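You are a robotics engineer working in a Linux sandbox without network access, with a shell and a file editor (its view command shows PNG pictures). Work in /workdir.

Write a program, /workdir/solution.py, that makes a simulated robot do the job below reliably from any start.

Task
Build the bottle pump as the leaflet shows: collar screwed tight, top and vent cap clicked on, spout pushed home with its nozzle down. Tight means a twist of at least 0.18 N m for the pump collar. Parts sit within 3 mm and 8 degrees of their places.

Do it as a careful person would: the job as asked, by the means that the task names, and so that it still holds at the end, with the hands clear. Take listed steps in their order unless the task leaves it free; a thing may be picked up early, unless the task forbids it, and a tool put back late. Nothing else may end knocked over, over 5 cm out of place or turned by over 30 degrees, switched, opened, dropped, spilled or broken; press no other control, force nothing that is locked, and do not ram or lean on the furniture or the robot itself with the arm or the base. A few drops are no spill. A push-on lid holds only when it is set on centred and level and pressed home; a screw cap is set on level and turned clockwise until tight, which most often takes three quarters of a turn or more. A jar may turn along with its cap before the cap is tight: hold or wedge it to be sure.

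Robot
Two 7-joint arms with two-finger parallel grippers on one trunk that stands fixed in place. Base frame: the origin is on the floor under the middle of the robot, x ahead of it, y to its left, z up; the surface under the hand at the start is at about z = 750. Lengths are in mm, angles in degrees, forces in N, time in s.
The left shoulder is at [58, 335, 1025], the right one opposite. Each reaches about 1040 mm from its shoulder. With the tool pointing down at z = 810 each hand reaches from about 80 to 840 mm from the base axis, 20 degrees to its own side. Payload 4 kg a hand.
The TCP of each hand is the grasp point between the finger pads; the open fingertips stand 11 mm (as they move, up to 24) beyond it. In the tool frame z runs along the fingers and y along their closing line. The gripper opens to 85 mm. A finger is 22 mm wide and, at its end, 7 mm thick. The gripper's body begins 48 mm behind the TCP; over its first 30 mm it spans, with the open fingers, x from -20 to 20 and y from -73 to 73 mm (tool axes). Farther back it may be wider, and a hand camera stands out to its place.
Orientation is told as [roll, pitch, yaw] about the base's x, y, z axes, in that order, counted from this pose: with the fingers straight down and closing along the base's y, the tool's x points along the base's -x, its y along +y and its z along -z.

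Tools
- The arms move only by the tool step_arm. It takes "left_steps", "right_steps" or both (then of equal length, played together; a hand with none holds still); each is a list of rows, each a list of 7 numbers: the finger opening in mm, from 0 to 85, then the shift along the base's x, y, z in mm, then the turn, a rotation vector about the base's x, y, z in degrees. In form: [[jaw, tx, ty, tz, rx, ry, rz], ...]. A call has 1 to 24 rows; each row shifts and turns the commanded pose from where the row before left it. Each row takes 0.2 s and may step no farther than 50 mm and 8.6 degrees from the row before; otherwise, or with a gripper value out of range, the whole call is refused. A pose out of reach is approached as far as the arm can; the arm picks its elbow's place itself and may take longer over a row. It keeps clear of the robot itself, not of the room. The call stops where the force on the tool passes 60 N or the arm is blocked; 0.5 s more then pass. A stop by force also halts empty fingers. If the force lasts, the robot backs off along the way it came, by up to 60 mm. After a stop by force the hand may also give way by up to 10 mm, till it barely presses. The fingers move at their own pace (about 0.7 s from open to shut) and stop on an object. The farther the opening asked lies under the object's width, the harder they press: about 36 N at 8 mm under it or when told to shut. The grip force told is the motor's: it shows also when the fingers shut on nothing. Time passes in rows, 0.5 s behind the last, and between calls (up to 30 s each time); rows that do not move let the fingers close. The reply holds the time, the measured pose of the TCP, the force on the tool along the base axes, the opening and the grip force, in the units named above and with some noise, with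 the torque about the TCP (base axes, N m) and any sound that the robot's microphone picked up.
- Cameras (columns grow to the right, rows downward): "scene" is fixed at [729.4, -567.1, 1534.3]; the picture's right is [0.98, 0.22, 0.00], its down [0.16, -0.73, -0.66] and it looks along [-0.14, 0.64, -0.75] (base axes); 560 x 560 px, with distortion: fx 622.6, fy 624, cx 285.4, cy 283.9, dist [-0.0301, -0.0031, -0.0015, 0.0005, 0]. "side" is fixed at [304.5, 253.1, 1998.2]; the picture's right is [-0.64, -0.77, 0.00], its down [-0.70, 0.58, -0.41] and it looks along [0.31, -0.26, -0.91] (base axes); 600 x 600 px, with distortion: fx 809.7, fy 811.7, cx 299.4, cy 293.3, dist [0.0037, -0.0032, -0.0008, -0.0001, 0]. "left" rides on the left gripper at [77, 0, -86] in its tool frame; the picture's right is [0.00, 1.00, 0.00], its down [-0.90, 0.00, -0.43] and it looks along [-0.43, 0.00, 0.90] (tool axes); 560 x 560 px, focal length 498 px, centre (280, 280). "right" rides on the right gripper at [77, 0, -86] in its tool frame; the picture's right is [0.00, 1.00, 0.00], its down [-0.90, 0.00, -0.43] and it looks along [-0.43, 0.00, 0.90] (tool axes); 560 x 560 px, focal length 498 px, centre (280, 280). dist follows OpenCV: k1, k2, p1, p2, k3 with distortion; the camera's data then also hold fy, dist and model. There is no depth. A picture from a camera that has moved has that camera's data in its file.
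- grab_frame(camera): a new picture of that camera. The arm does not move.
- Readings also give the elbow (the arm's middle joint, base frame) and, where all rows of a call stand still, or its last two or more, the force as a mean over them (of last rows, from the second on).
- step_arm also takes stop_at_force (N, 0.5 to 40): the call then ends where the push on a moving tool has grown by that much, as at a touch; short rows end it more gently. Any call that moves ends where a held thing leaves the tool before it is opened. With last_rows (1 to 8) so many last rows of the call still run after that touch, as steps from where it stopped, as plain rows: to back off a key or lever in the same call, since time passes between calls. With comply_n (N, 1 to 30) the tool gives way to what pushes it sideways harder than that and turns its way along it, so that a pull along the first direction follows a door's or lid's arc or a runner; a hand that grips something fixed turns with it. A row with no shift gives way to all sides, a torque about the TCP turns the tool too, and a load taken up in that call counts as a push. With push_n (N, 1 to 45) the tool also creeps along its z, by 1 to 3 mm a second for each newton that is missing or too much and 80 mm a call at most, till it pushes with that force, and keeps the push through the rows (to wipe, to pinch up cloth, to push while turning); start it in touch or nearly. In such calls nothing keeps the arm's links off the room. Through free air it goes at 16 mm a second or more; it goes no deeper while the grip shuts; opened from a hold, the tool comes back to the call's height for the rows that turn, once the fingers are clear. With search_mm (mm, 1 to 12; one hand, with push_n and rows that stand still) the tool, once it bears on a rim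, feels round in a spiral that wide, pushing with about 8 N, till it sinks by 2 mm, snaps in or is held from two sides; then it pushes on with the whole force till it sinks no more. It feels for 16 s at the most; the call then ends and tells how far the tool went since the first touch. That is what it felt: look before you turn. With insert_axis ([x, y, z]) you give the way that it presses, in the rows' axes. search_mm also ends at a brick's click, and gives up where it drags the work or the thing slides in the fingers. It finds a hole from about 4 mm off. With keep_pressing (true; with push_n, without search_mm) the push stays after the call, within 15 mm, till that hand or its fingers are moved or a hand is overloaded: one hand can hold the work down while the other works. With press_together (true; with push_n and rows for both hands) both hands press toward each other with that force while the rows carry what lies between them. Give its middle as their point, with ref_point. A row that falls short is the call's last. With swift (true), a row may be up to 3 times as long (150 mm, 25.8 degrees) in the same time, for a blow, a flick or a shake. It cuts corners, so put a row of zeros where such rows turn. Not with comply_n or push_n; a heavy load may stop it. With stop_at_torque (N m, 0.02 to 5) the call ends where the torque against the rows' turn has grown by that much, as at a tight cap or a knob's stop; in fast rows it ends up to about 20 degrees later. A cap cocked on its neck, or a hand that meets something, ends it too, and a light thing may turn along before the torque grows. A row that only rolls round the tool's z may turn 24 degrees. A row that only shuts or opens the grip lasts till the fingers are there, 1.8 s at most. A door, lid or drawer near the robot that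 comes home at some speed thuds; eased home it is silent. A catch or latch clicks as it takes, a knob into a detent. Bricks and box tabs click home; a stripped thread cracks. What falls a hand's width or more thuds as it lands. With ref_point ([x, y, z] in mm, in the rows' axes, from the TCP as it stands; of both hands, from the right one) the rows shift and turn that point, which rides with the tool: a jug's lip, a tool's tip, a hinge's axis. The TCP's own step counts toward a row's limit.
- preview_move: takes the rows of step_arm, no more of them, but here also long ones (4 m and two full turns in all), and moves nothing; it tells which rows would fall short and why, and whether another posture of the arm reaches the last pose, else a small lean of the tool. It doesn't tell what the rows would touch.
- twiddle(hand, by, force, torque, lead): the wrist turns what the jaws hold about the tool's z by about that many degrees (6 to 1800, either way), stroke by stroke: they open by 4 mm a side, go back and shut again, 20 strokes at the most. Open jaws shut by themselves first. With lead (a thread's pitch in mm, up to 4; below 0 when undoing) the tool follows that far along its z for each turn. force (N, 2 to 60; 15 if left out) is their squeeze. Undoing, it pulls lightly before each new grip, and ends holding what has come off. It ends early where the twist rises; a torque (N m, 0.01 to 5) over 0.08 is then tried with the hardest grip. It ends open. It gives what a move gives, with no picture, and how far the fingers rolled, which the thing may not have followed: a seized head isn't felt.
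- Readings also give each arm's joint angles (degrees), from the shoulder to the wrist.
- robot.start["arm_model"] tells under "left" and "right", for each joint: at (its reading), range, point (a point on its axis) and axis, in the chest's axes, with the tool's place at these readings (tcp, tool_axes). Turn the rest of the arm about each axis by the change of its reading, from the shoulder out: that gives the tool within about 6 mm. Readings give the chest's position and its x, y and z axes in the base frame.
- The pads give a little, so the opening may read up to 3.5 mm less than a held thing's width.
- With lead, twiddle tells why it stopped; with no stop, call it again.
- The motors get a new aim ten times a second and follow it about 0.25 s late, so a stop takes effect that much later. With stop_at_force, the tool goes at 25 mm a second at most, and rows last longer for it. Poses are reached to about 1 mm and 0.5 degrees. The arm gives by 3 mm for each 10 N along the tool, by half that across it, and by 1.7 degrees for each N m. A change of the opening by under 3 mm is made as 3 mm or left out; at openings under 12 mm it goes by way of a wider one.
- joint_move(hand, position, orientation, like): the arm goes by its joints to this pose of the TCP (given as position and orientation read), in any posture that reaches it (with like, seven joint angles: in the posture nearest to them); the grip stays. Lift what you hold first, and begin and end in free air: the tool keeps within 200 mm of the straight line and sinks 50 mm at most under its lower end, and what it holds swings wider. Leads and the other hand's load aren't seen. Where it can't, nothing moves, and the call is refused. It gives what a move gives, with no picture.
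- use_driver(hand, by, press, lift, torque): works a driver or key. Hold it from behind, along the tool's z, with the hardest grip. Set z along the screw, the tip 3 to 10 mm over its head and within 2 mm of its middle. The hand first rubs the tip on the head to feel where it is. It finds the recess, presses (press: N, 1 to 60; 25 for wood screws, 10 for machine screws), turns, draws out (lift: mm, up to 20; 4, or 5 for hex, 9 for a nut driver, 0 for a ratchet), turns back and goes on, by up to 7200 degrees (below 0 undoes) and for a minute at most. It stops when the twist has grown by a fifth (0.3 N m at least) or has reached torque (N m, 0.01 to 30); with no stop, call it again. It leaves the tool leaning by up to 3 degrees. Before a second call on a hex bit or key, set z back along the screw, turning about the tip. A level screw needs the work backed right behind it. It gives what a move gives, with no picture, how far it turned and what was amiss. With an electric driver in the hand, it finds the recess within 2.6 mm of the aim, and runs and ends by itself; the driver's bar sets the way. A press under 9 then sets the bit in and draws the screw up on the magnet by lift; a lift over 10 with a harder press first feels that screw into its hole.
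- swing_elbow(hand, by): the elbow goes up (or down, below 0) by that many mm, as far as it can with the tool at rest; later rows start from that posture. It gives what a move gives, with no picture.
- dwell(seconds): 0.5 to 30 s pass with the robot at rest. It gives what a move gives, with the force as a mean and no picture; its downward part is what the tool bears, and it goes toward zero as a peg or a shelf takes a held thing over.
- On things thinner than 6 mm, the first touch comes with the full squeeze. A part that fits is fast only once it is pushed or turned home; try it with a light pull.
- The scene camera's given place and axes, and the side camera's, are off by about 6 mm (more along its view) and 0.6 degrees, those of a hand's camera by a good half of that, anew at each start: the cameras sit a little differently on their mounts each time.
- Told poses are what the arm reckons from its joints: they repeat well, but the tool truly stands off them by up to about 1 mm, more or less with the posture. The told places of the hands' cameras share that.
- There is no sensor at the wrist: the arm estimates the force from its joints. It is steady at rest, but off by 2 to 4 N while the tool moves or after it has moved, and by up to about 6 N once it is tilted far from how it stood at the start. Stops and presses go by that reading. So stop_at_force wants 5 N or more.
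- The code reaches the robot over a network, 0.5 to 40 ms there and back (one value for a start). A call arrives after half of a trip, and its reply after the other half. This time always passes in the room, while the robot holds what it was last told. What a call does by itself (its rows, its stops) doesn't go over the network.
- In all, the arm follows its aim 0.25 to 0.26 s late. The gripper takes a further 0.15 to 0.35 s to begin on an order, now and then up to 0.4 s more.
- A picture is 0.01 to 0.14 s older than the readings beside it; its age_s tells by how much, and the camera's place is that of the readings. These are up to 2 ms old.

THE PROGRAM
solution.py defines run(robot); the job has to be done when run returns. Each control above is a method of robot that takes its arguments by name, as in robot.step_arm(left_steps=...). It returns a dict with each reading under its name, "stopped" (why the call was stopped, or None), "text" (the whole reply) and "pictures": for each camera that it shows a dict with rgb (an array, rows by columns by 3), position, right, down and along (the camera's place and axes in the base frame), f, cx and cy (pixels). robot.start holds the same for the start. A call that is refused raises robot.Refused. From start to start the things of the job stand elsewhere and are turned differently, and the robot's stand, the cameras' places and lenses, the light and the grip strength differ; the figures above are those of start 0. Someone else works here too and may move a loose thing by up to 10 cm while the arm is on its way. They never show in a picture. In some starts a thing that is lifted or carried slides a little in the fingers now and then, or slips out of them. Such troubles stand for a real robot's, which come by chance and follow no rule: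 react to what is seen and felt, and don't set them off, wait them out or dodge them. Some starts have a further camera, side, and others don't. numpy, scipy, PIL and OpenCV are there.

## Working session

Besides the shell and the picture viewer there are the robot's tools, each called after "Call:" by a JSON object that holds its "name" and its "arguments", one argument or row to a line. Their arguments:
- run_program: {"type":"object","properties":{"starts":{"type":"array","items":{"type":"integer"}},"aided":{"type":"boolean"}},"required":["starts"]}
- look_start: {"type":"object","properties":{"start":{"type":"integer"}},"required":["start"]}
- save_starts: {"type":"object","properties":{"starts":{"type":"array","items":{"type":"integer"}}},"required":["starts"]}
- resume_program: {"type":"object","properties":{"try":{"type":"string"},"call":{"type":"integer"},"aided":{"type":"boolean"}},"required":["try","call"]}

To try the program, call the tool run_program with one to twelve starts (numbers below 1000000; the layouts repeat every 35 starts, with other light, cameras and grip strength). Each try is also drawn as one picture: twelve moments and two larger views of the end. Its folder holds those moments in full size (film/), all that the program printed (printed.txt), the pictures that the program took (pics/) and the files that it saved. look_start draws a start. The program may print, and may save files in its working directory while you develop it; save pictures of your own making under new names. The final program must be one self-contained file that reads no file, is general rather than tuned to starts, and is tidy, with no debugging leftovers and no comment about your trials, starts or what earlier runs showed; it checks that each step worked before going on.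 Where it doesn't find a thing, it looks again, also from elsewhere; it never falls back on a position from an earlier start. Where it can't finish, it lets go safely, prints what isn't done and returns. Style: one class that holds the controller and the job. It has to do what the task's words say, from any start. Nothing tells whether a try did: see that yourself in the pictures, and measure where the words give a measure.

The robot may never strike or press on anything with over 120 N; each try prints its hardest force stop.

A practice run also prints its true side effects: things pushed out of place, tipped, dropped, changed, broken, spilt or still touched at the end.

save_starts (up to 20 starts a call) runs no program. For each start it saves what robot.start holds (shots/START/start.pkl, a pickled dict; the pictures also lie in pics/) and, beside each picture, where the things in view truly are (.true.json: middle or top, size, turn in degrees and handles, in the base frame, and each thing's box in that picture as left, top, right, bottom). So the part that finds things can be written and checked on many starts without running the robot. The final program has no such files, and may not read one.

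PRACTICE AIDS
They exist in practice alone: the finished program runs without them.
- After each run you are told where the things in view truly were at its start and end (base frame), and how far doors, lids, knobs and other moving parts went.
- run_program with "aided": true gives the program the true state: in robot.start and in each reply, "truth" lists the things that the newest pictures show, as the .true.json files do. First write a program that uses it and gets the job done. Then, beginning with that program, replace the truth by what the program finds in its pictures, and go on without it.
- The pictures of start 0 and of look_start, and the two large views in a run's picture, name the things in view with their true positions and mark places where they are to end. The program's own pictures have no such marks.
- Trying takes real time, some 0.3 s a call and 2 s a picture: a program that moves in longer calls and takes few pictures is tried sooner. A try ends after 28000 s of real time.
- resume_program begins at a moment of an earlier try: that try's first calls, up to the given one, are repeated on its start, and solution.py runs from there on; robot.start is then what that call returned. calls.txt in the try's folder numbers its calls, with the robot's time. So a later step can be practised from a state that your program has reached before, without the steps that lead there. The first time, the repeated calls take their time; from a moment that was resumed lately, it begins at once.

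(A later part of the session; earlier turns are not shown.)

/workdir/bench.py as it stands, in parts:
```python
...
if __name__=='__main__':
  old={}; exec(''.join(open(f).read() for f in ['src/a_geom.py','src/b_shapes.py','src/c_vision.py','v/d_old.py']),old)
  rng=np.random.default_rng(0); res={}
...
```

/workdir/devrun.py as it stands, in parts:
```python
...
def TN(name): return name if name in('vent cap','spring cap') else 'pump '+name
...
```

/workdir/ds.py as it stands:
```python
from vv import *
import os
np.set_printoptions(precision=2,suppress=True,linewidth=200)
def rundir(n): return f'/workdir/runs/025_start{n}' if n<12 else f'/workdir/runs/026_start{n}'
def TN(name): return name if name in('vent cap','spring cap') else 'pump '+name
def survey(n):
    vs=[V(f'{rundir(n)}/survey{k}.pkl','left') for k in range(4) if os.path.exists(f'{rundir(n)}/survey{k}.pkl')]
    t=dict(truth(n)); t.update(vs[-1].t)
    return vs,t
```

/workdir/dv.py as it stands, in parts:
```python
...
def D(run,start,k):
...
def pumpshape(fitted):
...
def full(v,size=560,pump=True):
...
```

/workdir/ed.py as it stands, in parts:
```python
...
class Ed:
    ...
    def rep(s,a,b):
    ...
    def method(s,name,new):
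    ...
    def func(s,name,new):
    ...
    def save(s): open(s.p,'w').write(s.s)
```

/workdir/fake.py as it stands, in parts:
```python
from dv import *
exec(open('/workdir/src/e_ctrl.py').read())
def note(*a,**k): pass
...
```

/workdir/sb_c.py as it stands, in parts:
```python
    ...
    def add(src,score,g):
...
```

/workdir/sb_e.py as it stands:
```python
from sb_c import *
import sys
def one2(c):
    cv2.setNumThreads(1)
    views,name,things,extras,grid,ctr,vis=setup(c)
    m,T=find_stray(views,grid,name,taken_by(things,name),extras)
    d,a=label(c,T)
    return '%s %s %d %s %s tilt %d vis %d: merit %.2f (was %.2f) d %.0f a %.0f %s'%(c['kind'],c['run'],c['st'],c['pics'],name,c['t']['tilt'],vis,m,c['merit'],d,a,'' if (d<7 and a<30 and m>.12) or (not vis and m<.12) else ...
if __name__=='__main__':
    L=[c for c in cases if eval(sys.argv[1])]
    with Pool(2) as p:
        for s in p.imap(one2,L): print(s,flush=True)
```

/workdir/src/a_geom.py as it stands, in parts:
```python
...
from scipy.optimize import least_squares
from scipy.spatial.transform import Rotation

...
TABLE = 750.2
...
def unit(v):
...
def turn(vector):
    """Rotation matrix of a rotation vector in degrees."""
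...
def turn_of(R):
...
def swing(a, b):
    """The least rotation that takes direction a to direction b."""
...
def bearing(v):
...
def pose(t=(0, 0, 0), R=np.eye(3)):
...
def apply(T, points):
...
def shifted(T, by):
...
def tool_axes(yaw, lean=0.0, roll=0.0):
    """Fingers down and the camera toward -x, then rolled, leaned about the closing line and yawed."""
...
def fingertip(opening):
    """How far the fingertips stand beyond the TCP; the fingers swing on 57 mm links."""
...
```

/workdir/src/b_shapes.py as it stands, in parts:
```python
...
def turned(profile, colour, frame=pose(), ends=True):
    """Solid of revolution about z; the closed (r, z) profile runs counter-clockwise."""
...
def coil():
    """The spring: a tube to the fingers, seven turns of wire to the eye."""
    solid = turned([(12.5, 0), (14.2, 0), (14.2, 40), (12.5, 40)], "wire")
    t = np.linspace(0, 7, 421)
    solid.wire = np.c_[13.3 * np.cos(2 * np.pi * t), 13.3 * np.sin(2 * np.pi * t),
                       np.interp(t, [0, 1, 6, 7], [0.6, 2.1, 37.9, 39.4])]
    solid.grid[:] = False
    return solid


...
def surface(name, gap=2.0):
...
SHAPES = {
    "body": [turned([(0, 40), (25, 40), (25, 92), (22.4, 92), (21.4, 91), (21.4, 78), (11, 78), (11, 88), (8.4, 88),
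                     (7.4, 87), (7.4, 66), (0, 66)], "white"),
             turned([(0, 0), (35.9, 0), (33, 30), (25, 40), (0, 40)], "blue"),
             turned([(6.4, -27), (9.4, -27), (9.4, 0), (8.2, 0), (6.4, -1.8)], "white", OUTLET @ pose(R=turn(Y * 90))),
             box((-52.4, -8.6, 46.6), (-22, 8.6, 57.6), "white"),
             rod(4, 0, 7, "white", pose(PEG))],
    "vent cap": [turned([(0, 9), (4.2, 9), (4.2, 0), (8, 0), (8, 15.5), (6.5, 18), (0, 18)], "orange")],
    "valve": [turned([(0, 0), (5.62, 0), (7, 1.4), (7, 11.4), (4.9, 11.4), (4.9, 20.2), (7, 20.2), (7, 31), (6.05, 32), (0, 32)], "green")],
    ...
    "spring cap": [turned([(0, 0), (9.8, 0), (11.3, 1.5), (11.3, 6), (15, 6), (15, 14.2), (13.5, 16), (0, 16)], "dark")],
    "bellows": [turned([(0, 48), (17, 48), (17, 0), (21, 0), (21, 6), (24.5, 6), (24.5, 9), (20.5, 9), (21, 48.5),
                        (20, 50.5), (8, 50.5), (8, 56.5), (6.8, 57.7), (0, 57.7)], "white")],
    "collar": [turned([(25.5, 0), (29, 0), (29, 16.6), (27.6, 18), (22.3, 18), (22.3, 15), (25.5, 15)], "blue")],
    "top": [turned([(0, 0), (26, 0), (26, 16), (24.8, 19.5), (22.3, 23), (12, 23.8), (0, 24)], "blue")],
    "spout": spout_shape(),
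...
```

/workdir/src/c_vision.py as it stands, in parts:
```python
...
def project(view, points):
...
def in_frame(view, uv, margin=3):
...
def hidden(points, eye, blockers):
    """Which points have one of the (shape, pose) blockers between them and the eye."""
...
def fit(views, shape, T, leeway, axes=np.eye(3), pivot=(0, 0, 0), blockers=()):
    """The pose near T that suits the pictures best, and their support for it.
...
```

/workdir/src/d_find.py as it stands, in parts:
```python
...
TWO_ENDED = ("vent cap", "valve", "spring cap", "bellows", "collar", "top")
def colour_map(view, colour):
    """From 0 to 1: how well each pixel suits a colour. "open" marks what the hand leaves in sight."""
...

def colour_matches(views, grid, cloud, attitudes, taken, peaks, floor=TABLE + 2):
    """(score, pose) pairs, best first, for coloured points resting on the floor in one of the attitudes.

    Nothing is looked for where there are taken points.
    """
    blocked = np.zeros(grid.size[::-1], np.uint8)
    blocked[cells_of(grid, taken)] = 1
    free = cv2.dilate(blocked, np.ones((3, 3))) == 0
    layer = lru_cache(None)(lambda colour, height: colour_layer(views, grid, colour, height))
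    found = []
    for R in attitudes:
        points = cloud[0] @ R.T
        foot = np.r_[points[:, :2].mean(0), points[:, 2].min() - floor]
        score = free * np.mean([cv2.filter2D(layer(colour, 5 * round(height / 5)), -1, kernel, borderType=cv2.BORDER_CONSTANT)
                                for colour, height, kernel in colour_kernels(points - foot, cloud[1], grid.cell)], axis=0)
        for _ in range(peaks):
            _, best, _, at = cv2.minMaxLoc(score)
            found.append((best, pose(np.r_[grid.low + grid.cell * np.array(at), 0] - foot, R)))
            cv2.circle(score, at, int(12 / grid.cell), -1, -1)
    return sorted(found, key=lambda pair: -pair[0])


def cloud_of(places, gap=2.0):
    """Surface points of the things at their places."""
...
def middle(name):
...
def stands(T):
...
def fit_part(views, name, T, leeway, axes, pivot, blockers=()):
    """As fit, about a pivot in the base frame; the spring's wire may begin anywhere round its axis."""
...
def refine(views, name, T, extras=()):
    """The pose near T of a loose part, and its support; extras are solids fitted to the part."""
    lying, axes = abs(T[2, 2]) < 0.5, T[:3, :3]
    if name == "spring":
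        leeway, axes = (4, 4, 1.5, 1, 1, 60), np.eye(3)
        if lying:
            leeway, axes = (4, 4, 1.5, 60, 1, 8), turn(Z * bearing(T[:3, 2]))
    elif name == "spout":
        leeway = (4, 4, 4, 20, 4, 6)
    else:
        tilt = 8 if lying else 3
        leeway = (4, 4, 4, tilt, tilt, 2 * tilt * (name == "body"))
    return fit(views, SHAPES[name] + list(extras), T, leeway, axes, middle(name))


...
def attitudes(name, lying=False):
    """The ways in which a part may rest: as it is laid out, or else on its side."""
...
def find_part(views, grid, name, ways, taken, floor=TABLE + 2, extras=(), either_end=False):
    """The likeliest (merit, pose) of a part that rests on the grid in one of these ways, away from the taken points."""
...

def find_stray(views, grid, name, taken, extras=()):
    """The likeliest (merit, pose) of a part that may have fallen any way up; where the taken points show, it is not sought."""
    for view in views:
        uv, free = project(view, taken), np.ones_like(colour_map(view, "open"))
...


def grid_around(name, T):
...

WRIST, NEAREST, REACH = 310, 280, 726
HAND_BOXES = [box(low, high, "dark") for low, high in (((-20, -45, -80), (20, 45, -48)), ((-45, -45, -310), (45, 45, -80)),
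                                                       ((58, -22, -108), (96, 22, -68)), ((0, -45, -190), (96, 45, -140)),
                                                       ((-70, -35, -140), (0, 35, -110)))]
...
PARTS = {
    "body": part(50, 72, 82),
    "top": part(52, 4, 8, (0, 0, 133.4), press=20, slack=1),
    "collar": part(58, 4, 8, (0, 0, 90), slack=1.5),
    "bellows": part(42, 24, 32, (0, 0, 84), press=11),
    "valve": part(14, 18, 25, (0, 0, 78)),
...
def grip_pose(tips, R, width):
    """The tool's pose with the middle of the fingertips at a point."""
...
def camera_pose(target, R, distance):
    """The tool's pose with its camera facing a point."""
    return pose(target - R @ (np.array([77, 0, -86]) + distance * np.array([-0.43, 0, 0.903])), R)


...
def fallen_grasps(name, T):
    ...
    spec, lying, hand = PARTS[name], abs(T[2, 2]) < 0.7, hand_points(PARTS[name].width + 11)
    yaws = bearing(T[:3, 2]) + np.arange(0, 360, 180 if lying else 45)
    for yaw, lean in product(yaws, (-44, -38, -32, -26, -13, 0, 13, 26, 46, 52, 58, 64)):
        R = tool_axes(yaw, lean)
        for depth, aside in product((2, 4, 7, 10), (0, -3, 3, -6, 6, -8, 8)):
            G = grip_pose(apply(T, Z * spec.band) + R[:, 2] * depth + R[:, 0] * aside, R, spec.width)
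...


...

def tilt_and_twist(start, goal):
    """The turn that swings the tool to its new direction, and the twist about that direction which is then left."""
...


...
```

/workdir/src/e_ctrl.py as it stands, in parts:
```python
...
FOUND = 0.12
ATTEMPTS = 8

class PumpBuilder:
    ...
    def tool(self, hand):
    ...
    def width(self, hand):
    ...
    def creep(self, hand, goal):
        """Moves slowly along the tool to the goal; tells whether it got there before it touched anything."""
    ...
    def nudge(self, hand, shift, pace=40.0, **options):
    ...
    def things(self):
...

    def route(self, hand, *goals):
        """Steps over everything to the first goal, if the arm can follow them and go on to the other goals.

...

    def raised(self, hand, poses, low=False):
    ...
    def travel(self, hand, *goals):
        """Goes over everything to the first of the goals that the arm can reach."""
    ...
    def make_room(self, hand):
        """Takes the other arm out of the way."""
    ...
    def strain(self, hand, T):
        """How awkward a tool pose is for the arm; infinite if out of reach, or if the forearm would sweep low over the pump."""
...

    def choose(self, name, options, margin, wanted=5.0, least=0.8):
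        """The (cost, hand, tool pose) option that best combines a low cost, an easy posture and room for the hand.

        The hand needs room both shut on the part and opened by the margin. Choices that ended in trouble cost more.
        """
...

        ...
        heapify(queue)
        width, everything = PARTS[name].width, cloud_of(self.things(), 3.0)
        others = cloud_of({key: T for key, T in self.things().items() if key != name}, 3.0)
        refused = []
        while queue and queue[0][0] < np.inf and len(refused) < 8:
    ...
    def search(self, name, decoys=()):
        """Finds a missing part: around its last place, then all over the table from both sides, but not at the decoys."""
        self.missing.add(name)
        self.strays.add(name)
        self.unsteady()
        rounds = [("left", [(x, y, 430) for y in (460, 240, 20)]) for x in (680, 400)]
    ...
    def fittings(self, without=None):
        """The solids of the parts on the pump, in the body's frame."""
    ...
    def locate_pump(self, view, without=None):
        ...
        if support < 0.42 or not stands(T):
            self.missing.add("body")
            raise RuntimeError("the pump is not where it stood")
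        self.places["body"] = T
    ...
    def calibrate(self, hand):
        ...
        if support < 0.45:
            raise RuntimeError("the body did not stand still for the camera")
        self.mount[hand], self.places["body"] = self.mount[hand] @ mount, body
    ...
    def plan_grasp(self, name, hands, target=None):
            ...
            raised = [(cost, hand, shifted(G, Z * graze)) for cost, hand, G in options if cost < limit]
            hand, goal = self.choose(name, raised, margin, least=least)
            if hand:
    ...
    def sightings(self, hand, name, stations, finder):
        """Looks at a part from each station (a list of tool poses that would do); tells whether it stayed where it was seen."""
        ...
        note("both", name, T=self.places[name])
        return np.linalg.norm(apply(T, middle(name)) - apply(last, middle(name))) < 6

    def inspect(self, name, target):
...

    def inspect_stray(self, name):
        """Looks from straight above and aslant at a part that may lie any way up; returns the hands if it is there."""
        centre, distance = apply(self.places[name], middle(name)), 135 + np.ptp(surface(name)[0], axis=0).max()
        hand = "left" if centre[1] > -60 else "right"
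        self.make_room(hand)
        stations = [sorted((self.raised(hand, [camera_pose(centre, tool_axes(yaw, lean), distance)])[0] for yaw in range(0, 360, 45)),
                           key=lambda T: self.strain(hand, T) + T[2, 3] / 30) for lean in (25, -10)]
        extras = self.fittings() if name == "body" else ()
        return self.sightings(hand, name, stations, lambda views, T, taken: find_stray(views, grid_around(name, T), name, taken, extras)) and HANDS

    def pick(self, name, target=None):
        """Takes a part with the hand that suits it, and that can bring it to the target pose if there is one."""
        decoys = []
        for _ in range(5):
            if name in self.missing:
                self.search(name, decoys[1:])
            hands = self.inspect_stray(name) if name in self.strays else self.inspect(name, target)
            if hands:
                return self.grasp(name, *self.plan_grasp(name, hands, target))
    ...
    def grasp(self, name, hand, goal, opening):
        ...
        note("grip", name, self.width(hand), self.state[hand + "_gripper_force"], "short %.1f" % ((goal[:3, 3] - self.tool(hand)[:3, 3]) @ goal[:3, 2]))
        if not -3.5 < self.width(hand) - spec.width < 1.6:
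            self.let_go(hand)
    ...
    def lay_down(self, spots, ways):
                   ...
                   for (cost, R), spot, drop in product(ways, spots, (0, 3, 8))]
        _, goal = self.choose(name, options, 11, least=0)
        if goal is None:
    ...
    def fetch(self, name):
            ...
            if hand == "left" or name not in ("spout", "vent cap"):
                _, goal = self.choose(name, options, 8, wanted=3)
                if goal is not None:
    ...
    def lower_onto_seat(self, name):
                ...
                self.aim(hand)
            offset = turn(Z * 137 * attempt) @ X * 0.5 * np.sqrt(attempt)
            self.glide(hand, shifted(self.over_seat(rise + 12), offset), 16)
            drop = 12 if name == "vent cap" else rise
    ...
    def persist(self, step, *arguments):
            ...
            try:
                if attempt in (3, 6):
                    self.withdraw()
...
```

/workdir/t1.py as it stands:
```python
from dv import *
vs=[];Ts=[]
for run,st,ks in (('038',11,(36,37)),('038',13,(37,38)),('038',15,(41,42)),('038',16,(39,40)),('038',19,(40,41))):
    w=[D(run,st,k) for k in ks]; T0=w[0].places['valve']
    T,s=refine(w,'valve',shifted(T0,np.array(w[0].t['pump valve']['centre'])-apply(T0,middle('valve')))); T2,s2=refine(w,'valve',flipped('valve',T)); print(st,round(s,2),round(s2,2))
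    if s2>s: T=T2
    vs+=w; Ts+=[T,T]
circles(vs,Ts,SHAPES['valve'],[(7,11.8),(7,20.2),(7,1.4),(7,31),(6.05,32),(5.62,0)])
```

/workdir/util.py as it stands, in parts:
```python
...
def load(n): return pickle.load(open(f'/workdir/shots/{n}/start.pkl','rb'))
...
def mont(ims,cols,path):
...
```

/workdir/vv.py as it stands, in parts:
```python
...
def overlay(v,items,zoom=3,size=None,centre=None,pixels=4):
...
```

```bash
cd /workdir && ./lg 039 1 'put the spring in' 'put the spring cap' | grep  'pump body\|load' | cut -c1-120; for d in runs/03[49]_start*; do grep -A1 -h 'load spring [0-9]' $d/log.txt | head -2 | sed 's/ \+/ /g; s/\[ /[/g' | cut -d']' -f2- | tr '\n' ' '; echo $(grep -c 'down spring gap' $d/log.txt); done; cat > t.py <<'E'
from dv import *
ims=[]
for run,st,k in (('039',1,29),('039',1,30),('039',21,65),('039',21,66),('039',20,45),('039',20,46)):
    v=D(run,st,k); ims.append(full(v,400) if st==1 else cv2.resize(br(v.rgb),(400,400)))
mont(ims,3,'v/a.png')
E
./py t.py
```

```text
[197 p29 258s] load spring 0.73 [-1.1 -0. 0.4] err [-1.1 0.6 -1.8] tilt 0/0
[197 p29 258s] pump body 0.82 err [1.1 0.6 0.2] tilt 0/0
[205 p30 269s] load spring 0.74 [-0.2 -0.4 0.3] err [-0.1 0.8 -2.2] tilt 0/0
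[205 p30 269s] pump body 0.82 err [1.3 0.6 0.2] tilt 0/0
[213 p31 280s] load spring 0.74 [-1.2 0. -0. ] err [-0.6 1.5 -2.1] tilt 3/3
[213 p31 280s] pump body 0.81 err [1. 0. 0.2] tilt 0/0
[225 p32 294s] load spring 0.73 [-0.1 0.2 0. ] err [-1.3 1. -2.9] tilt 3/4
[225 p32 294s] pump body 0.82 err [0.9 -0.3 0.2] tilt 0/0
[237 p33 309s] load spring 0.73 [-0.3 -0. -0. ] err [-0.8 1.1 -3.1] tilt 3/3
[237 p33 309s] pump body 0.82 err [1.1 0.6 0.2] tilt 0/0
[249 p34 323s] load spring 0.72 [-2.1 -0.4 -0.3] err [-0.6 1.4 -2.4] tilt 8/8
[249 p34 323s] pump body 0.82 err [1.1 0.2 0.2] tilt 0/0
[285 p37 364s] load spring 0.71 [0.2 -0.4 1.2] err [0.7 0.4 -1.6] tilt 0/0
[285 p37 364s] pump body 0.82 err [1.2 -0.2 0.2] tilt 0/0
[294 p38 376s] pump body 0.75 err [0.8 -0.3 0.2] tilt 0/0
 load spring 0.62 [-0.1 0.7 1. ] err [-1.3 0.5 -0.6] tilt 0/0  pump body 0.76 err [-0.2 0.6 0.2] tilt 0/0 1
 load spring 0.71 [-1. 0. 1.1] err [-1.4 0.6 -0.8] tilt 1/0  pump body 0.84 err [-1.3 1.1 0.2] tilt 0/0 1
 load spring 0.69 [-0.5 -0.3 0.9] err [-0.5 1.4 -0.6] tilt 1/0  pump body 0.78 err [0.2 1.1 0.2] tilt 0/0 1
0
 load spring 0.70 [-0.3 0.6 0.3] err [-0.4 0.4 -0.6] tilt 0/0  pump body 0.81 err [0. 0. 0.2] tilt 0/0 2
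 load spring 0.64 [-0.7 -0.3 0. ] err [0.5 -0. -0.2] tilt 1/1  pump body 0.77 err [-0.5 0.5 0.2] tilt 0/0 1
 load spring 0.64 [-0.5 -1.3 0.7] err [-1.1 2.5 -0.5] tilt 1/1  pump body 0.77 err [-0.6 1.8 0.2] tilt 0/0 1
 load spring 0.69 [0. 0.6 0.8] err [-2. 0.1 -0.6] tilt 0/0  pump body 0.79 err [-0.7 0.3 0.2] tilt 0/0 1
 load spring 0.73 [-1.1 -0. 0.4] err [-1.1 0.6 -1.8] tilt 0/0  pump body 0.82 err [1.1 0.6 0.2] tilt 0/0 7
 load spring 0.70 [-1.2 0.2 0.7] err [-1.4 1.5 -1.4] tilt 1/0  pump body 0.83 err [-0.8 0.9 0.2] tilt 0/0 2
 load spring 0.73 [-0.3 0.4 0.8] err [-2.3 1.2 -0.9] tilt 1/0  pump body 0.81 err [-0.8 0.2 0.2] tilt 0/0 4
0
 load spring 0.71 [0.2 0.8 0.3] err [-1.2 -0.9 -1.5] tilt 0/0  pump body 0.82 err [-0.3 -1.6 0.2] tilt 0/0 2
 load spring 0.71 [0.2 0.7 0.7] err [-1.2 -0.4 -1.2] tilt 1/1  pump body 0.82 err [-0.5 -0.7 0.2] tilt 0/0 1
 load spring 0.58 [0.3 0.3 0.3] err [1.2 0.3 0.2] tilt 1/0  pump body 0.78 err [0.3 0.7 0.2] tilt 0/0 1
 load spring 0.73 [-2.8 -0.9 -0.1] err [0.1 -1.3 -2.6] tilt 90/90  choose left cost 0.4 gap 4.7 yaw 180 tilt 32 1
0
 load spring 0.68 [-1.9 -0.9 0.7] err [-0.9 1.9 -1. ] tilt 0/1  pump body 0.82 err [0.7 1.5 0.2] tilt 0/0 2
 load spring 0.67 [-2.3 0.1 0.3] err [-0.1 0.4 -2.7] tilt 90/90  choose left cost 0.0 gap 5.3 yaw 150 tilt 33 1
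 load spring 0.64 [-0.7 -0.7 0.2] err [-0.8 2.9 0. ] tilt 1/0  pump body 0.76 err [0.4 2.2 0.2] tilt 0/0 2
```

View /workdir/v/a.png

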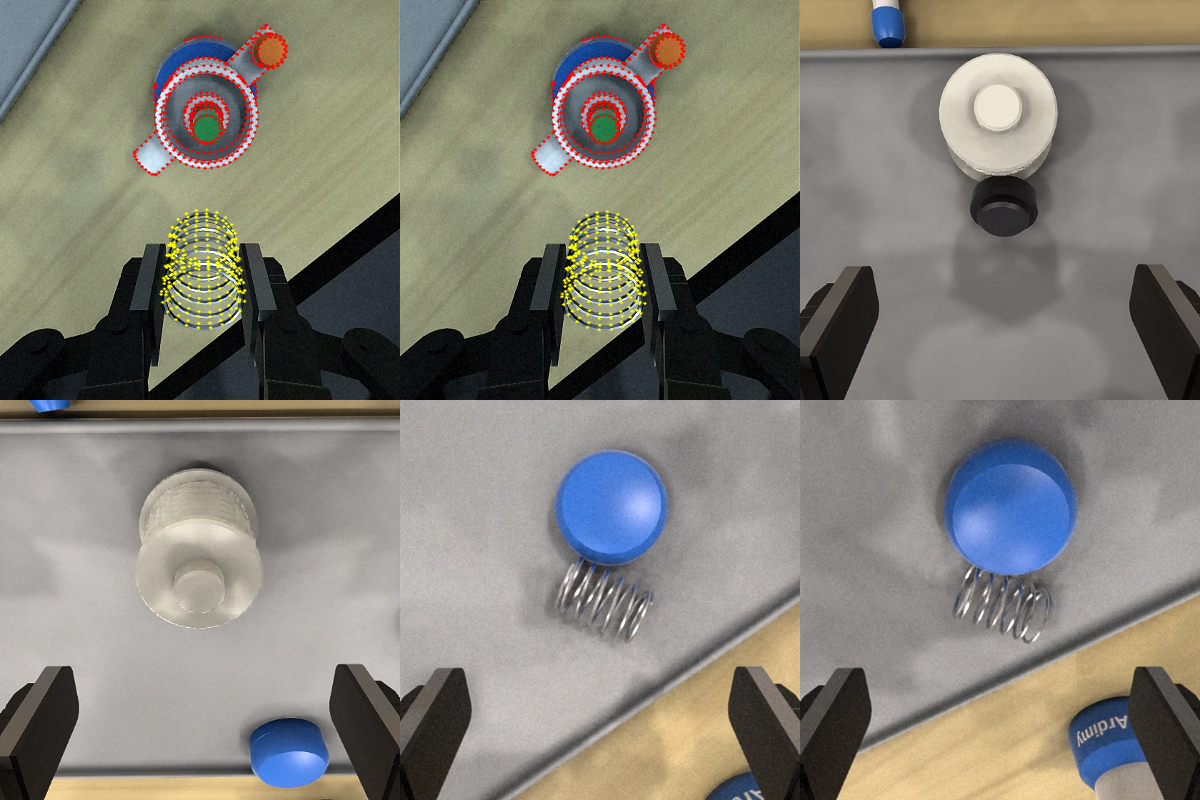

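```bash
cd /workdir && cat > t.py <<'E'
from dv import *
import re,os
L=[]
for d in sorted(glob.glob('/workdir/runs/03[49]_start*')):
    run,st=os.path.basename(d).split('_start'); m=re.search(r'p(\d+) \d+s\] load spring [0-9]',open(d+'/log.txt').read())
    if m:
        v=D(run,st,int(m.group(1)))
        if v.t['pump spring']['tilt']<5: L.append(v)
print(len(L))
def mk(r,w=.8,zs=(0.6,2.1,37.9,39.4),ts=(0,1,6,7)):
    s=coil(); t=np.linspace(0,7,421); s.wire=np.c_[r*np.cos(2*np.pi*t),r*np.sin(2*np.pi*t),np.interp(t,ts,zs)]; return [s]
for r,zs in ((13.3,(0.6,2.1,37.9,39.4)),(13.1,(0.6,2.1,37.9,39.4)),(13.2,(0.8,2.4,37.6,39.2)),(13.2,(0.8,2.4,36.6,38.2))):
    SHAPES['spring']=mk(r,zs=zs); out=[]
    for v in L:
        before=v.tool@v.load['pose']; ax=v.tool[:3,:3]; tips=apply(v.tool,Z*fingertip(28.4))
        P,_=fit([v],pumpshape(v.fitted),v.places['body'],[4,4,0,0,0,4]); pe=apply(P,middle('body'))-v.t['pump body']['centre']; pe[2]=0
        row=[]
        for sl in (.01,.4,3):
            T,s=fit_part([v],'spring',before,[1.5,1,sl,1,1,1],ax,tips); e=(apply(T,(0,0,20))-v.t['pump spring']['centre']-pe)@ax; row+=[s,e[0],e[2]]
        out.append(row)
    out=np.array(out); print(r,zs,'mean',out.mean(0).round(2),'sd',out.std(0).round(2),flush=True)
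ims=[]
for k in (110,111,104,105):
    v=D('039',17,k); T,_=refine([D('039',17,k-k%2),D('039',17,k-k%2+1)],'top',v.places['top']); ims.append(overlay(v,[(SHAPES['top'],T)],300))
mont(ims,4,'v/a.png')
E
./py t.py
```

```text
15
13.3 (0.6, 2.1, 37.9, 39.4) mean [ 0.65 -0.79  0.16  0.68 -0.75  0.77  0.7  -1.4   1.87] sd [0.04 0.8  0.55 0.04 0.71 0.51 0.04 0.44 0.52]
13.1 (0.6, 2.1, 37.9, 39.4) mean [ 0.69 -0.23  0.16  0.7  -0.3   0.41  0.7  -0.51  0.69] sd [0.04 0.63 0.56 0.04 0.54 0.46 0.04 0.46 0.55]
13.2 (0.8, 2.4, 37.6, 39.2) mean [ 0.69 -0.25  0.16  0.7  -0.44  0.48  0.7  -0.69  0.72] sd [0.04 0.64 0.56 0.05 0.53 0.43 0.05 0.46 0.45]
13.2 (0.8, 2.4, 36.6, 38.2) mean [ 0.68 -0.49  0.16  0.68 -0.41 -0.01  0.68 -0.29 -0.44] sd [0.05 0.46 0.56 0.04 0.51 0.47 0.05 0.44 0.65]
```

View /workdir/v/a.png

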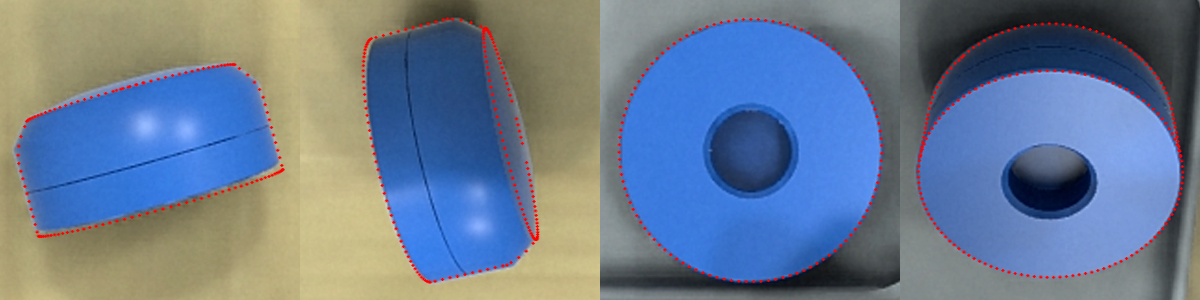

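```bash
cd /workdir && cat > t.py <<'E'
from dv import *
import re,os
def views(name):
    L=[]
    for d in sorted(glob.glob('/workdir/runs/03[349]_start*')):
        run,st=os.path.basename(d).split('_start'); m=re.search(r'p(\d+) \d+s\] load '+name+r' [0-9]',open(d+'/log.txt').read())
        if m:
            v=D(run,st,int(m.group(1)))
            if v.t[TN(name)]['tilt']<5:
                P,s=fit([v],pumpshape(v.fitted),v.places['body'],[4,4,0,0,0,4],blockers=[(SHAPES[name],v.tool@v.load['pose'])]); v.pe=apply(P,middle('body'))-v.t['pump body']['centre']; v.pe[2]=0
                if s>.5: L.append(v)
    return L
def ev(name,L,label=''):
    out=[]; surface.cache_clear()
    for v in L:
        before=v.tool@v.load['pose']; ax=v.tool[:3,:3]; tips=apply(v.tool,Z*fingertip(PARTS[name].width)); tl=1 if name=='spring' else 4
        T,s=fit_part([v],name,before,[1.5,1,.4,1,tl,1],ax,tips); e=(apply(T,middle(name)[2]*Z)-v.t[TN(name)]['centre']-v.pe)@ax
        out.append([s,*e,turn_of(swing(Z,T[:3,2]))@ax[:,1]])
    out=np.array(out); print(name,label,len(L),'mean',out.mean(0).round(2),'sd',out.std(0).round(2),flush=True)
def mk(r,zs,ts=(0,1,6,7)):
    s=coil(); t=np.linspace(0,7,421); s.wire=np.c_[r*np.cos(2*np.pi*t),r*np.sin(2*np.pi*t),np.interp(t,ts,zs)]; return [s]
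for n in ('vent cap','valve','spring cap','bellows','collar'): ev(n,views(n))
L=views('spring')
for r,zs in ((13.1,(0.8,2.4,37.1,38.7)),(13.05,(0.8,2.4,37.6,39.2))):
    SHAPES['spring']=mk(r,zs); ev('spring',L,(r,zs))
L=views('top'); ev('top',L)
for sh in ((22.2,21.7),(22.0,22.0),(22.0,21.3)):
    SHAPES['top']=[turned([(0,8),(8.2,8),(8.2,1.2),(9.4,0),(26,0),(26,15),(24.8,18.3),sh,(12,23.4),(0,24)],'blue')]; ev('top',L,sh)
    vs=[D('039',17,k) for k in (110,111)]; print('   lying',refine(vs,'top',vs[1].places['top'])[1])
E
./py t.py
```

```text
vent cap  21 mean [ 0.81 -0.82 -0.12  0.22 -0.43] sd [0.05 0.38 0.62 0.39 0.5 ]
valve  19 mean [ 0.79 -0.12  0.08  0.24  0.27] sd [0.03 0.44 0.33 0.32 0.32]
spring cap  16 mean [ 0.83  0.21  0.18 -0.49 -0.13] sd [0.05 0.35 0.39 0.53 1.14]
bellows  17 mean [ 0.52 -0.66  0.21  0.4  -0.6 ] sd [0.04 0.63 0.36 0.49 0.6 ]
collar  17 mean [ 0.54 -0.06  0.4  -0.28 -0.05] sd [0.03 0.68 0.42 0.32 0.22]
spring (13.1, (0.8, 2.4, 37.1, 38.7)) 19 mean [ 0.69 -0.19  0.4  -0.04  0.37] sd [0.04 0.53 0.48 0.49 0.42]
spring (13.05, (0.8, 2.4, 37.6, 39.2)) 19 mean [ 0.7  -0.12  0.4   0.07  0.02] sd [0.04 0.53 0.47 0.46 0.31]
top  17 mean [ 0.69 -0.54  0.34  1.3   0.86] sd [0.03 0.67 0.44 0.42 0.87]
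top (22.2, 21.7) 17 mean [ 0.83  0.01  0.33 -0.27 -0.16] sd [0.02 0.64 0.43 0.33 0.41]
   lying 0.6992081608804045
top (22.0, 22.0) 17 mean [ 0.78  0.06  0.33 -0.29 -0.16] sd [0.02 0.64 0.43 0.38 0.24]
   lying 0.6750256125071887
top (22.0, 21.3) 17 mean [ 0.84  0.21  0.33 -0.63 -1.67] sd [0.02 0.66 0.43 0.31 0.44]
   lying 0.7387226505202288
```

```bash
cd /workdir && python3 - <<'E'
s=open('t.py').read().split("for n in ('vent cap','valve'")[0]
s+='''
L=views('vent cap')
for r,a,b in ((8,16.3,6.5),(8,16,6.2),(7.9,16,6.5),(8,15.5,6.0),(8,16.5,6.7)):
    SHAPES['vent cap']=[turned([(0, 9), (4.2, 9), (4.2, 0), (r, 0), (r, a), (b, 18), (0, 18)], "orange")]; ev('vent cap',L,(r,a,b))
L=views('bellows')
for a,b,c in ((49,50.5,57.7),(48.5,50,57.7),(49,50,58),(49.5,50.5,58)):
    SHAPES['bellows']=[turned([(0, 48), (17, 48), (17, 0), (21, 0), (21, 6), (24.5, 6), (24.5, 9), (20.5, 9), (21, a),(20, b), (8, b), (8, c-1.2), (6.8, c), (0, c)], "white")]; ev('bellows',L,(a,b,c))
'''
open('t1.py','w').write(s)
E
./py t1.py
```

```text
vent cap (8, 16.3, 6.5) 21 mean [ 0.81 -0.93 -0.11  0.45 -0.3 ] sd [0.07 0.37 0.62 0.41 0.51]
vent cap (8, 16, 6.2) 21 mean [ 0.72 -0.66 -0.08  0.05 -1.24] sd [0.06 0.38 0.64 0.38 0.55]
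vent cap (7.9, 16, 6.5) 21 mean [ 0.84 -0.73 -0.13  0.2  -0.04] sd [0.07 0.36 0.63 0.38 0.5 ]
vent cap (8, 15.5, 6.0) 21 mean [ 0.66 -0.55 -0.06 -0.18 -1.32] sd [0.04 0.42 0.66 0.39 1.46]
vent cap (8, 16.5, 6.7) 21 mean [ 0.78 -1.14 -0.11  0.81  0.54] sd [0.08 0.4  0.64 0.46 0.68]
bellows (49, 50.5, 57.7) 17 mean [ 0.51 -0.61  0.21  0.31 -0.77] sd [0.05 0.66 0.35 0.53 0.84]
bellows (48.5, 50, 57.7) 17 mean [ 0.57 -0.53  0.22 -0.15 -0.46] sd [0.04 0.5  0.37 0.4  0.22]
bellows (49, 50, 58) 17 mean [ 0.61 -0.51  0.22 -0.24 -0.52] sd [0.04 0.47 0.36 0.4  0.25]
bellows (49.5, 50.5, 58) 17 mean [ 0.55 -0.59  0.23  0.29 -0.81] sd [0.05 0.52 0.38 0.37 0.61]
```

```bash
cd /workdir && cat > e.py <<'E'
from ed import *
e=Ed('a_geom.py')
e.rep("from scipy.spatial.transform import Rotation","from scipy.spatial import KDTree\nfrom scipy.spatial.transform import Rotation")
e.save()
e=Ed('b_shapes.py')
e.rep('''    solid.wire = np.c_[13.3 * np.cos(2 * np.pi * t), 13.3 * np.sin(2 * np.pi * t),
                       np.interp(t, [0, 1, 6, 7], [0.6, 2.1, 37.9, 39.4])]''','''    solid.wire = np.c_[13.05 * np.cos(2 * np.pi * t), 13.05 * np.sin(2 * np.pi * t),
                       np.interp(t, [0, 1, 6, 7], [0.8, 2.4, 37.6, 39.2])]''')
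e.rep("(4.2, 0), (8, 0), (8, 15.5), (6.5, 18)","(4.2, 0), (7.9, 0), (7.9, 16), (6.5, 18)")
e.rep('''(21, 48.5),
                        (20, 50.5), (8, 50.5), (8, 56.5), (6.8, 57.7), (0, 57.7)]''','''(21, 49),
                        (20, 50), (8, 50), (8, 56.8), (6.8, 58), (0, 58)]''')
e.rep('''[(0, 0), (26, 0), (26, 16), (24.8, 19.5), (22.3, 23), (12, 23.8), (0, 24)], "blue")]''','''[(0, 8), (8.2, 8), (8.2, 1.2), (9.4, 0), (26, 0), (26, 15), (24.8, 18.3), (22.2, 21.7), (12, 23.4),
                    (0, 24)], "blue")]''')
e.save()
e=Ed('d_find.py')
e.func('attitudes','''def attitudes(name, tilt=0):
    """The ways in which a part may rest: as it is laid out, or tilted from that by so many degrees."""
    round_about = [turn(Z * yaw) for yaw in range(0, 360, 10)]
    if name == "spout":
        return [R @ turn(X * roll) for R in round_about for roll in (0, 60, 95, 120, -60, -95, -120)]
    if name == "body":
        return [R @ turn(Y * 97) @ turn(Z * spin) for R in round_about for spin in (90, -90)] if tilt else round_about
    return [R @ turn(Y * tilt) for R in {0: round_about[:1], 45: round_about[::2], 90: round_about[:18]}[tilt]]
''')
e.func('find_stray','''def find_stray(views, grid, name, taken, extras=(), close=False):
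    """The likeliest (merit, pose) of a part that may have fallen any way up; close views also show if it leans on something.

    It is not sought where the views show the taken points.
    """
    for view in views:
        uv, free = project(view, taken), np.ones_like(colour_map(view, "open"))
        free[tuple(uv[in_frame(view, uv, 0)].astype(int).T[::-1])] = 0
        view.maps["open"] *= cv2.morphologyEx(free, cv2.MORPH_OPEN, np.ones((11, 11)))
    tilts = (0,) if name == "spout" else (0, 45, 90) if close and name in TWO_ENDED else (0, 90)
    found = [find_part(views, grid, name, attitudes(name, tilt), taken, extras=extras, either_end=name in TWO_ENDED) for tilt in tilts]
    return max(found, key=lambda pair: pair[0])
''')
e.rep("    lying, axes = abs(T[2, 2]) < 0.5, T[:3, :3]\n","    lying, axes = abs(T[2, 2]) < 0.9, T[:3, :3]\n")
e.rep('''    yaws = bearing(T[:3, 2]) + np.arange(0, 360, 180 if lying else 45)
''','''    yaws = bearing(T[:3, 2]) + np.arange(0, 360, 180 if lying else 45)
    level = np.eye(3) if lying else swing(Z * np.sign(T[2, 2]), T[:3, 2])
''')
e.rep("        R = tool_axes(yaw, lean)\n        for depth, aside","        R = level @ tool_axes(yaw, lean)\n        for depth, aside")
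e.rep('''def tilt_and_twist(''','''def pushes(name, T, others):
    """(cost, tool pose) of shut fingers beside a part, the tool's x toward free room; a part that could roll goes along its axis."""
    points = apply(T, surface(name, 5.0)[0])
    centre, floor = apply(T, middle(name)), points[:, 2].min()
    walls = KDTree(others[others[:, 2] > floor + 3, :2])
    for yaw in range(0, 360, 15):
        way = tool_axes(yaw)[:, 0]
        gaps = np.array([walls.query((points + way * far)[:, :2], distance_upper_bound=20)[0] for far in (12, 24, 36)]).clip(0, 20)
        rolling = abs(np.cross(way, T[:3, 2])[2]) * (name != "spout")
        for height in (3, 8):
            tips = np.r_[(centre - way * (((centre - points) @ way).max() + 17))[:2], floor + height]
            yield 40 * (gaps < 2).mean() + 5 - gaps[-1].min() / 4 + 8 * rolling + height / 3 - way[0], grip_pose(tips, tool_axes(yaw), 0)


def tilt_and_twist(''')
e.rep("WRIST, NEAREST, REACH = 310, 280, 726\n","WRIST, NEAREST, REACH = 310, 280, 726\nEYE = np.array([77.0, 0.0, -86.0])\n")
e.rep("(np.array([77, 0, -86]) + distance","(EYE + distance")
e.save()
e=Ed('e_ctrl.py')
e.rep("ATTEMPTS = 8","ATTEMPTS = 10")
e.rep("if attempt in (3, 6):","if attempt and attempt % 3 == 0:")
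e.rep('''            raise RuntimeError("the body did not stand still for the camera")''','''            self.missing.add("body")
            raise RuntimeError("the body did not stand still for the camera")''')
e.rep('''        return np.linalg.norm(apply(T, middle(name)) - apply(last, middle(name))) < 6
''','''        first, second = (apply(U, middle(name)) for U in (last, T))
        return np.linalg.norm(np.cross(second - first, unit(first - views[0].camera[:3, 3]))) < 6
''')
e.method('inspect_stray','''    def inspect_stray(self, name):
        """Looks from straight above and aslant at a part that may lie any way up; returns the hands if it is there."""
        points, centre = apply(self.places[name], surface(name, 8.0)[0]), apply(self.places[name], middle(name))
        others = [(SHAPES[key], T) for key, T in self.things().items() if key not in (name, "tray")]
        hand = "left" if centre[1] > -60 else "right"
        self.make_room(hand)
        self.opening[hand] = 85.0

        def station(lean):
            distance = 135 + np.ptp(surface(name)[0], axis=0).max()
            poses = [self.raised(hand, [camera_pose(centre, tool_axes(yaw, lean), distance)])[0] for yaw in range(0, 360, 30)]
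            return sorted(poses, key=lambda T: self.strain(hand, T) + T[2, 3] / 30 + 8 * hidden(points, apply(T, EYE), others).mean())

        def finder(views, T, taken):
            return find_stray(views, grid_around(name, T), name, taken, self.fittings() if name == "body" else (), close=True)

        return self.sightings(hand, name, [station(25), station(-10)], finder) and HANDS
''')
e.rep('''    def choose(self, name, options, margin, wanted=5.0, least=0.8):''','''    def choose(self, name, options, width, margin, wanted=5.0, least=0.8):''')
e.rep("The hand needs room both shut on the part and opened by the margin.","The hand needs room both shut to the width and opened by the margin.")
e.rep("        width, everything = PARTS[name].width, cloud_of(self.things(), 3.0)\n        others = cloud_of({key: T for key, T in self.things().items() if key != name}, 3.0)\n","        everything, others = cloud_of(self.things(), 3.0), self.cloud_without(name)\n")
e.rep('''    def route(self, hand, *goals):''','''    def cloud_without(self, name):
        return cloud_of({key: T for key, T in self.things().items() if key != name}, 3.0)

    def route(self, hand, *goals):''')
e.rep("self.choose(name, raised, margin, least=least)","self.choose(name, raised, PARTS[name].width, margin, least=least)")
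e.rep("self.choose(name, options, 11, least=0)","self.choose(name, options, PARTS[name].width, 11, least=0)")
e.rep("self.choose(name, options, 8, wanted=3)","self.choose(name, options, PARTS[name].width, 8, wanted=3)")
e.rep('''        self.missing.add(name)
        raise RuntimeError(f"there is no way to take hold of the {name}")
''','''        if name in self.strays and apply(T, surface(name)[0])[:, 2].min() < TABLE + 20:
            self.push_clear(name)
        self.missing.add(name)
        raise RuntimeError(f"there is no way to take hold of the {name}")

    def push_clear(self, name):
        """Slides a part away from whatever leaves the fingers no room to take it."""
        options = [(cost, hand, T @ pose(R=turn(Z * twist))) for cost, T in pushes(name, self.places[name], self.cloud_without(name))
                   for hand in HANDS for twist in (0, 90, 180, 270)]
        hand, goal = self.choose(name, options, 0, 0, wanted=3)
        if hand:
            self.opening[hand] = 0.0
            self.travel(hand, shifted(goal, Z * 40))
            if self.creep(hand, goal):
                way = unit((apply(self.places[name], middle(name)) - goal[:3, 3]) * [1, 1, 0])
                self.nudge(hand, way * 45, 3, stop_at_force=10)
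                self.nudge(hand, -way * 5)
            self.nudge(hand, Z * 60)
''')
e.rep("        if not -3.5 < self.width(hand) - spec.width < 1.6:","        if not -3.5 < self.width(hand) - spec.width < (1.6 if stands(T) or name == \"spout\" else 3):")
e.rep("            offset = turn(Z * 137 * attempt) @ X * 0.5 * np.sqrt(attempt)\n","            offset = turn(Z * 144 * attempt) @ X * 1.3 * (attempt > 0)\n")
e.save()
E
./py e.py && ./py sb_list.py > /dev/null && sed -i 's/m,T=find_stray(views,grid,name,taken_by(things,name),extras)/m,T=find_stray(views,grid,name,taken_by(things,name),extras,c["kind"]=="inspect")/' sb_e.py && OMP_NUM_THREADS=1 OPENBLAS_NUM_THREADS=1 timeout 560 ./py sb_e.py "c['kind']=='inspect' and c['run']=='039'" | cut -c9-
```

```text
039 17 [35] valve tilt 90 vis 1: merit 0.56 (was 0.56) d 3 a 0 
039 17 [35, 36] valve tilt 90 vis 2: merit 0.55 (was 0.55) d 1 a 0 
039 17 [46] spring tilt 90 vis 1: merit 0.26 (was 0.26) d 3 a 0 
039 17 [46, 47] spring tilt 90 vis 2: merit 0.27 (was 0.23) d 2 a 0 
039 17 [57] spring cap tilt 180 vis 1: merit 0.68 (was 0.68) d 3 a 0 
039 17 [57, 58] spring cap tilt 180 vis 2: merit 0.42 (was 0.42) d 1 a 1 
039 17 [60] spring cap tilt 90 vis 1: merit 0.62 (was 0.62) d 0 a 0 
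039 17 [60, 61] spring cap tilt 90 vis 2: merit 0.41 (was 0.41) d 2 a 0 
039 17 [79] collar tilt 168 vis 1: merit 0.46 (was 0.46) d 1 a 2 
039 17 [79, 80] collar tilt 168 vis 2: merit 0.43 (was 0.43) d 1 a 1 
039 17 [83, 84] collar tilt 169 vis 2: merit 0.38 (was 0.38) d 1 a 0 
039 17 [90] collar tilt 90 vis 1: merit 0.67 (was 0.67) d 1 a 0 
039 17 [90, 91] collar tilt 90 vis 2: merit 0.44 (was 0.44) d 1 a 0 
039 17 [104] top tilt 180 vis 1: merit 0.88 (was 0.85) d 8 a 179 <<<
039 17 [104, 105] top tilt 180 vis 2: merit 0.61 (was 0.62) d 7 a 178 <<<
039 17 [107] top tilt 180 vis 1: merit 0.87 (was 0.83) d 9 a 179 <<<
039 17 [107, 108] top tilt 180 vis 2: merit 0.57 (was 0.63) d 8 a 177 <<<
039 17 [110] top tilt 90 vis 1: merit 0.59 (was 0.52) d 2 a 1 
039 17 [110, 111] top tilt 90 vis 2: merit 0.43 (was 0.23) d 1 a 0 
039 17 [146] top tilt 90 vis 1: merit 0.56 (was 0.52) d 2 a 1 
039 20 [20] vent cap tilt 90 vis 1: merit 0.70 (was 0.61) d 1 a 0 
039 20 [20, 21] vent cap tilt 90 vis 2: merit 0.63 (was 0.63) d 1 a 0 
039 20 [34] valve tilt 90 vis 1: merit 0.50 (was 0.50) d 2 a 1 
039 20 [34, 35] valve tilt 90 vis 2: merit 0.45 (was 0.45) d 1 a 1 
039 20 [45] spring tilt 90 vis 1: merit 0.27 (was 0.28) d 3 a 0 
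039 20 [45, 46] spring tilt 90 vis 2: merit 0.24 (was 0.23) d 3 a 0 
039 21 [20] vent cap tilt 90 vis 1: merit 0.61 (was 0.66) d 2 a 1 
039 21 [20, 21] vent cap tilt 90 vis 2: merit 0.44 (was 0.45) d 2 a 1 
039 21 [38] valve tilt 90 vis 1: merit 0.53 (was 0.53) d 1 a 1 
039 21 [38, 39] valve tilt 90 vis 2: merit 0.58 (was 0.58) d 1 a 0 
039 21 [41] valve tilt 90 vis 1: merit 0.43 (was 0.43) d 2 a 1 
039 21 [41, 42] valve tilt 90 vis 2: merit 0.46 (was 0.46) d 1 a 1 
039 21 [65] spring cap tilt 135 vis 1: merit 0.49 (was 0.39) d 2 a 0 
039 21 [65, 66] spring cap tilt 135 vis 2: merit 0.18 (was 0.13) d 2 a 0 
039 21 [67] spring cap tilt 135 vis 1: merit 0.51 (was 0.20) d 1 a 0 
039 21 [75] spring cap tilt 135 vis 0: merit 0.03 (was 0.03) d 218 a 51 
039 21 [78] spring cap tilt 135 vis 0: merit 0.12 (was 0.12) d 276 a 28 <<<
039 21 [78, 79] spring cap tilt 135 vis 0: merit 0.06 (was 0.02) d 256 a 94 
039 21 [90] spring cap tilt 135 vis 0: merit 0.09 (was 0.09) d 146 a 23 
039 21 [96] spring cap tilt 135 vis 0: merit 0.05 (was 0.05) d 236 a 97 
039 21 [102] spring cap tilt 135 vis 0: merit 0.14 (was 0.14) d 142 a 44 <<<
039 21 [102, 103] spring cap tilt 135 vis 1: merit 0.08 (was 0.08) d 142 a 44 <<<
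039 21 [106] spring cap tilt 135 vis 1: merit 0.54 (was 0.40) d 2 a 0 
039 21 [121] spring cap tilt 135 vis 0: merit 0.13 (was 0.13) d 243 a 61 <<<
039 21 [121, 122] spring cap tilt 135 vis 0: merit 0.05 (was 0.02) d 254 a 92 
039 21 [125, 126] spring cap tilt 135 vis 2: merit 0.22 (was 0.10) d 2 a 0 
039 21 [129] spring cap tilt 135 vis 1: merit 0.52 (was 0.18) d 2 a 0 
039 21 [133] spring cap tilt 135 vis 0: merit 0.11 (was 0.11) d 133 a 83 
039 21 [139] spring cap tilt 135 vis 0: merit 0.09 (was 0.09) d 257 a 60 
039 21 [158] spring cap tilt 135 vis 0: merit 0.03 (was 0.03) d 203 a 42 
039 21 [169] spring cap tilt 135 vis 0: merit 0.07 (was 0.07) d 143 a 66 
039 21 [175] spring cap tilt 135 vis 0: merit 0.12 (was 0.12) d 148 a 50 
039 21 [178] spring cap tilt 135 vis 0: merit 0.03 (was 0.03) d 139 a 41 
039 21 [202] spring cap tilt 135 vis 0: merit 0.12 (was 0.12) d 251 a 60 <<<
039 21 [216] spring cap tilt 135 vis 0: merit 0.10 (was 0.10) d 154 a 51 
039 21 [219] spring cap tilt 135 vis 1: merit 0.51 (was 0.40) d 2 a 0 
039 22 [20] vent cap tilt 90 vis 1: merit 0.72 (was 0.71) d 2 a 1 
039 22 [20, 21] vent cap tilt 90 vis 2: merit 0.58 (was 0.67) d 2 a 2 
039 22 [34] valve tilt 90 vis 1: merit 0.54 (was 0.54) d 3 a 1 
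039 22 [34, 35] valve tilt 90 vis 2: merit 0.48 (was 0.48) d 1 a 0 
039 22 [37] valve tilt 90 vis 1: merit 0.52 (was 0.52) d 3 a 1 
039 22 [37, 38] valve tilt 90 vis 2: merit 0.51 (was 0.51) d 1 a 0 
039 22 [48] spring tilt 90 vis 1: merit 0.32 (was 0.32) d 2 a 0 
039 22 [48, 49] spring tilt 90 vis 2: merit 0.34 (was 0.32) d 1 a 0 
039 22 [53] spring tilt 90 vis 1: merit 0.24 (was 0.25) d 3 a 0 
039 22 [53, 54] spring tilt 90 vis 2: merit 0.25 (was 0.23) d 2 a 0 
039 22 [56] spring tilt 180 vis 1: merit 0.32 (was 0.30) d 2 a 0 
039 22 [56, 57] spring tilt 180 vis 2: merit 0.31 (was 0.28) d 1 a 0 
039 22 [64] spring cap tilt 90 vis 1: merit 0.71 (was 0.71) d 1 a 0 
039 22 [64, 65] spring cap tilt 90 vis 2: merit 0.53 (was 0.53) d 1 a 0 
039 22 [75] bellows tilt 96 vis 1: merit 0.15 (was 0.13) d 11 a 1 <<<
039 22 [75, 76] bellows tilt 96 vis 2: merit 0.15 (was 0.15) d 5 a 0 
039 22 [87] collar tilt 162 vis 1: merit 0.31 (was 0.31) d 12 a 162 <<<
039 22 [87, 88] collar tilt 162 vis 2: merit 0.45 (was 0.45) d 1 a 0 
039 22 [103, 104] collar tilt 162 vis 2: merit 0.32 (was 0.32) d 2 a 3 
```

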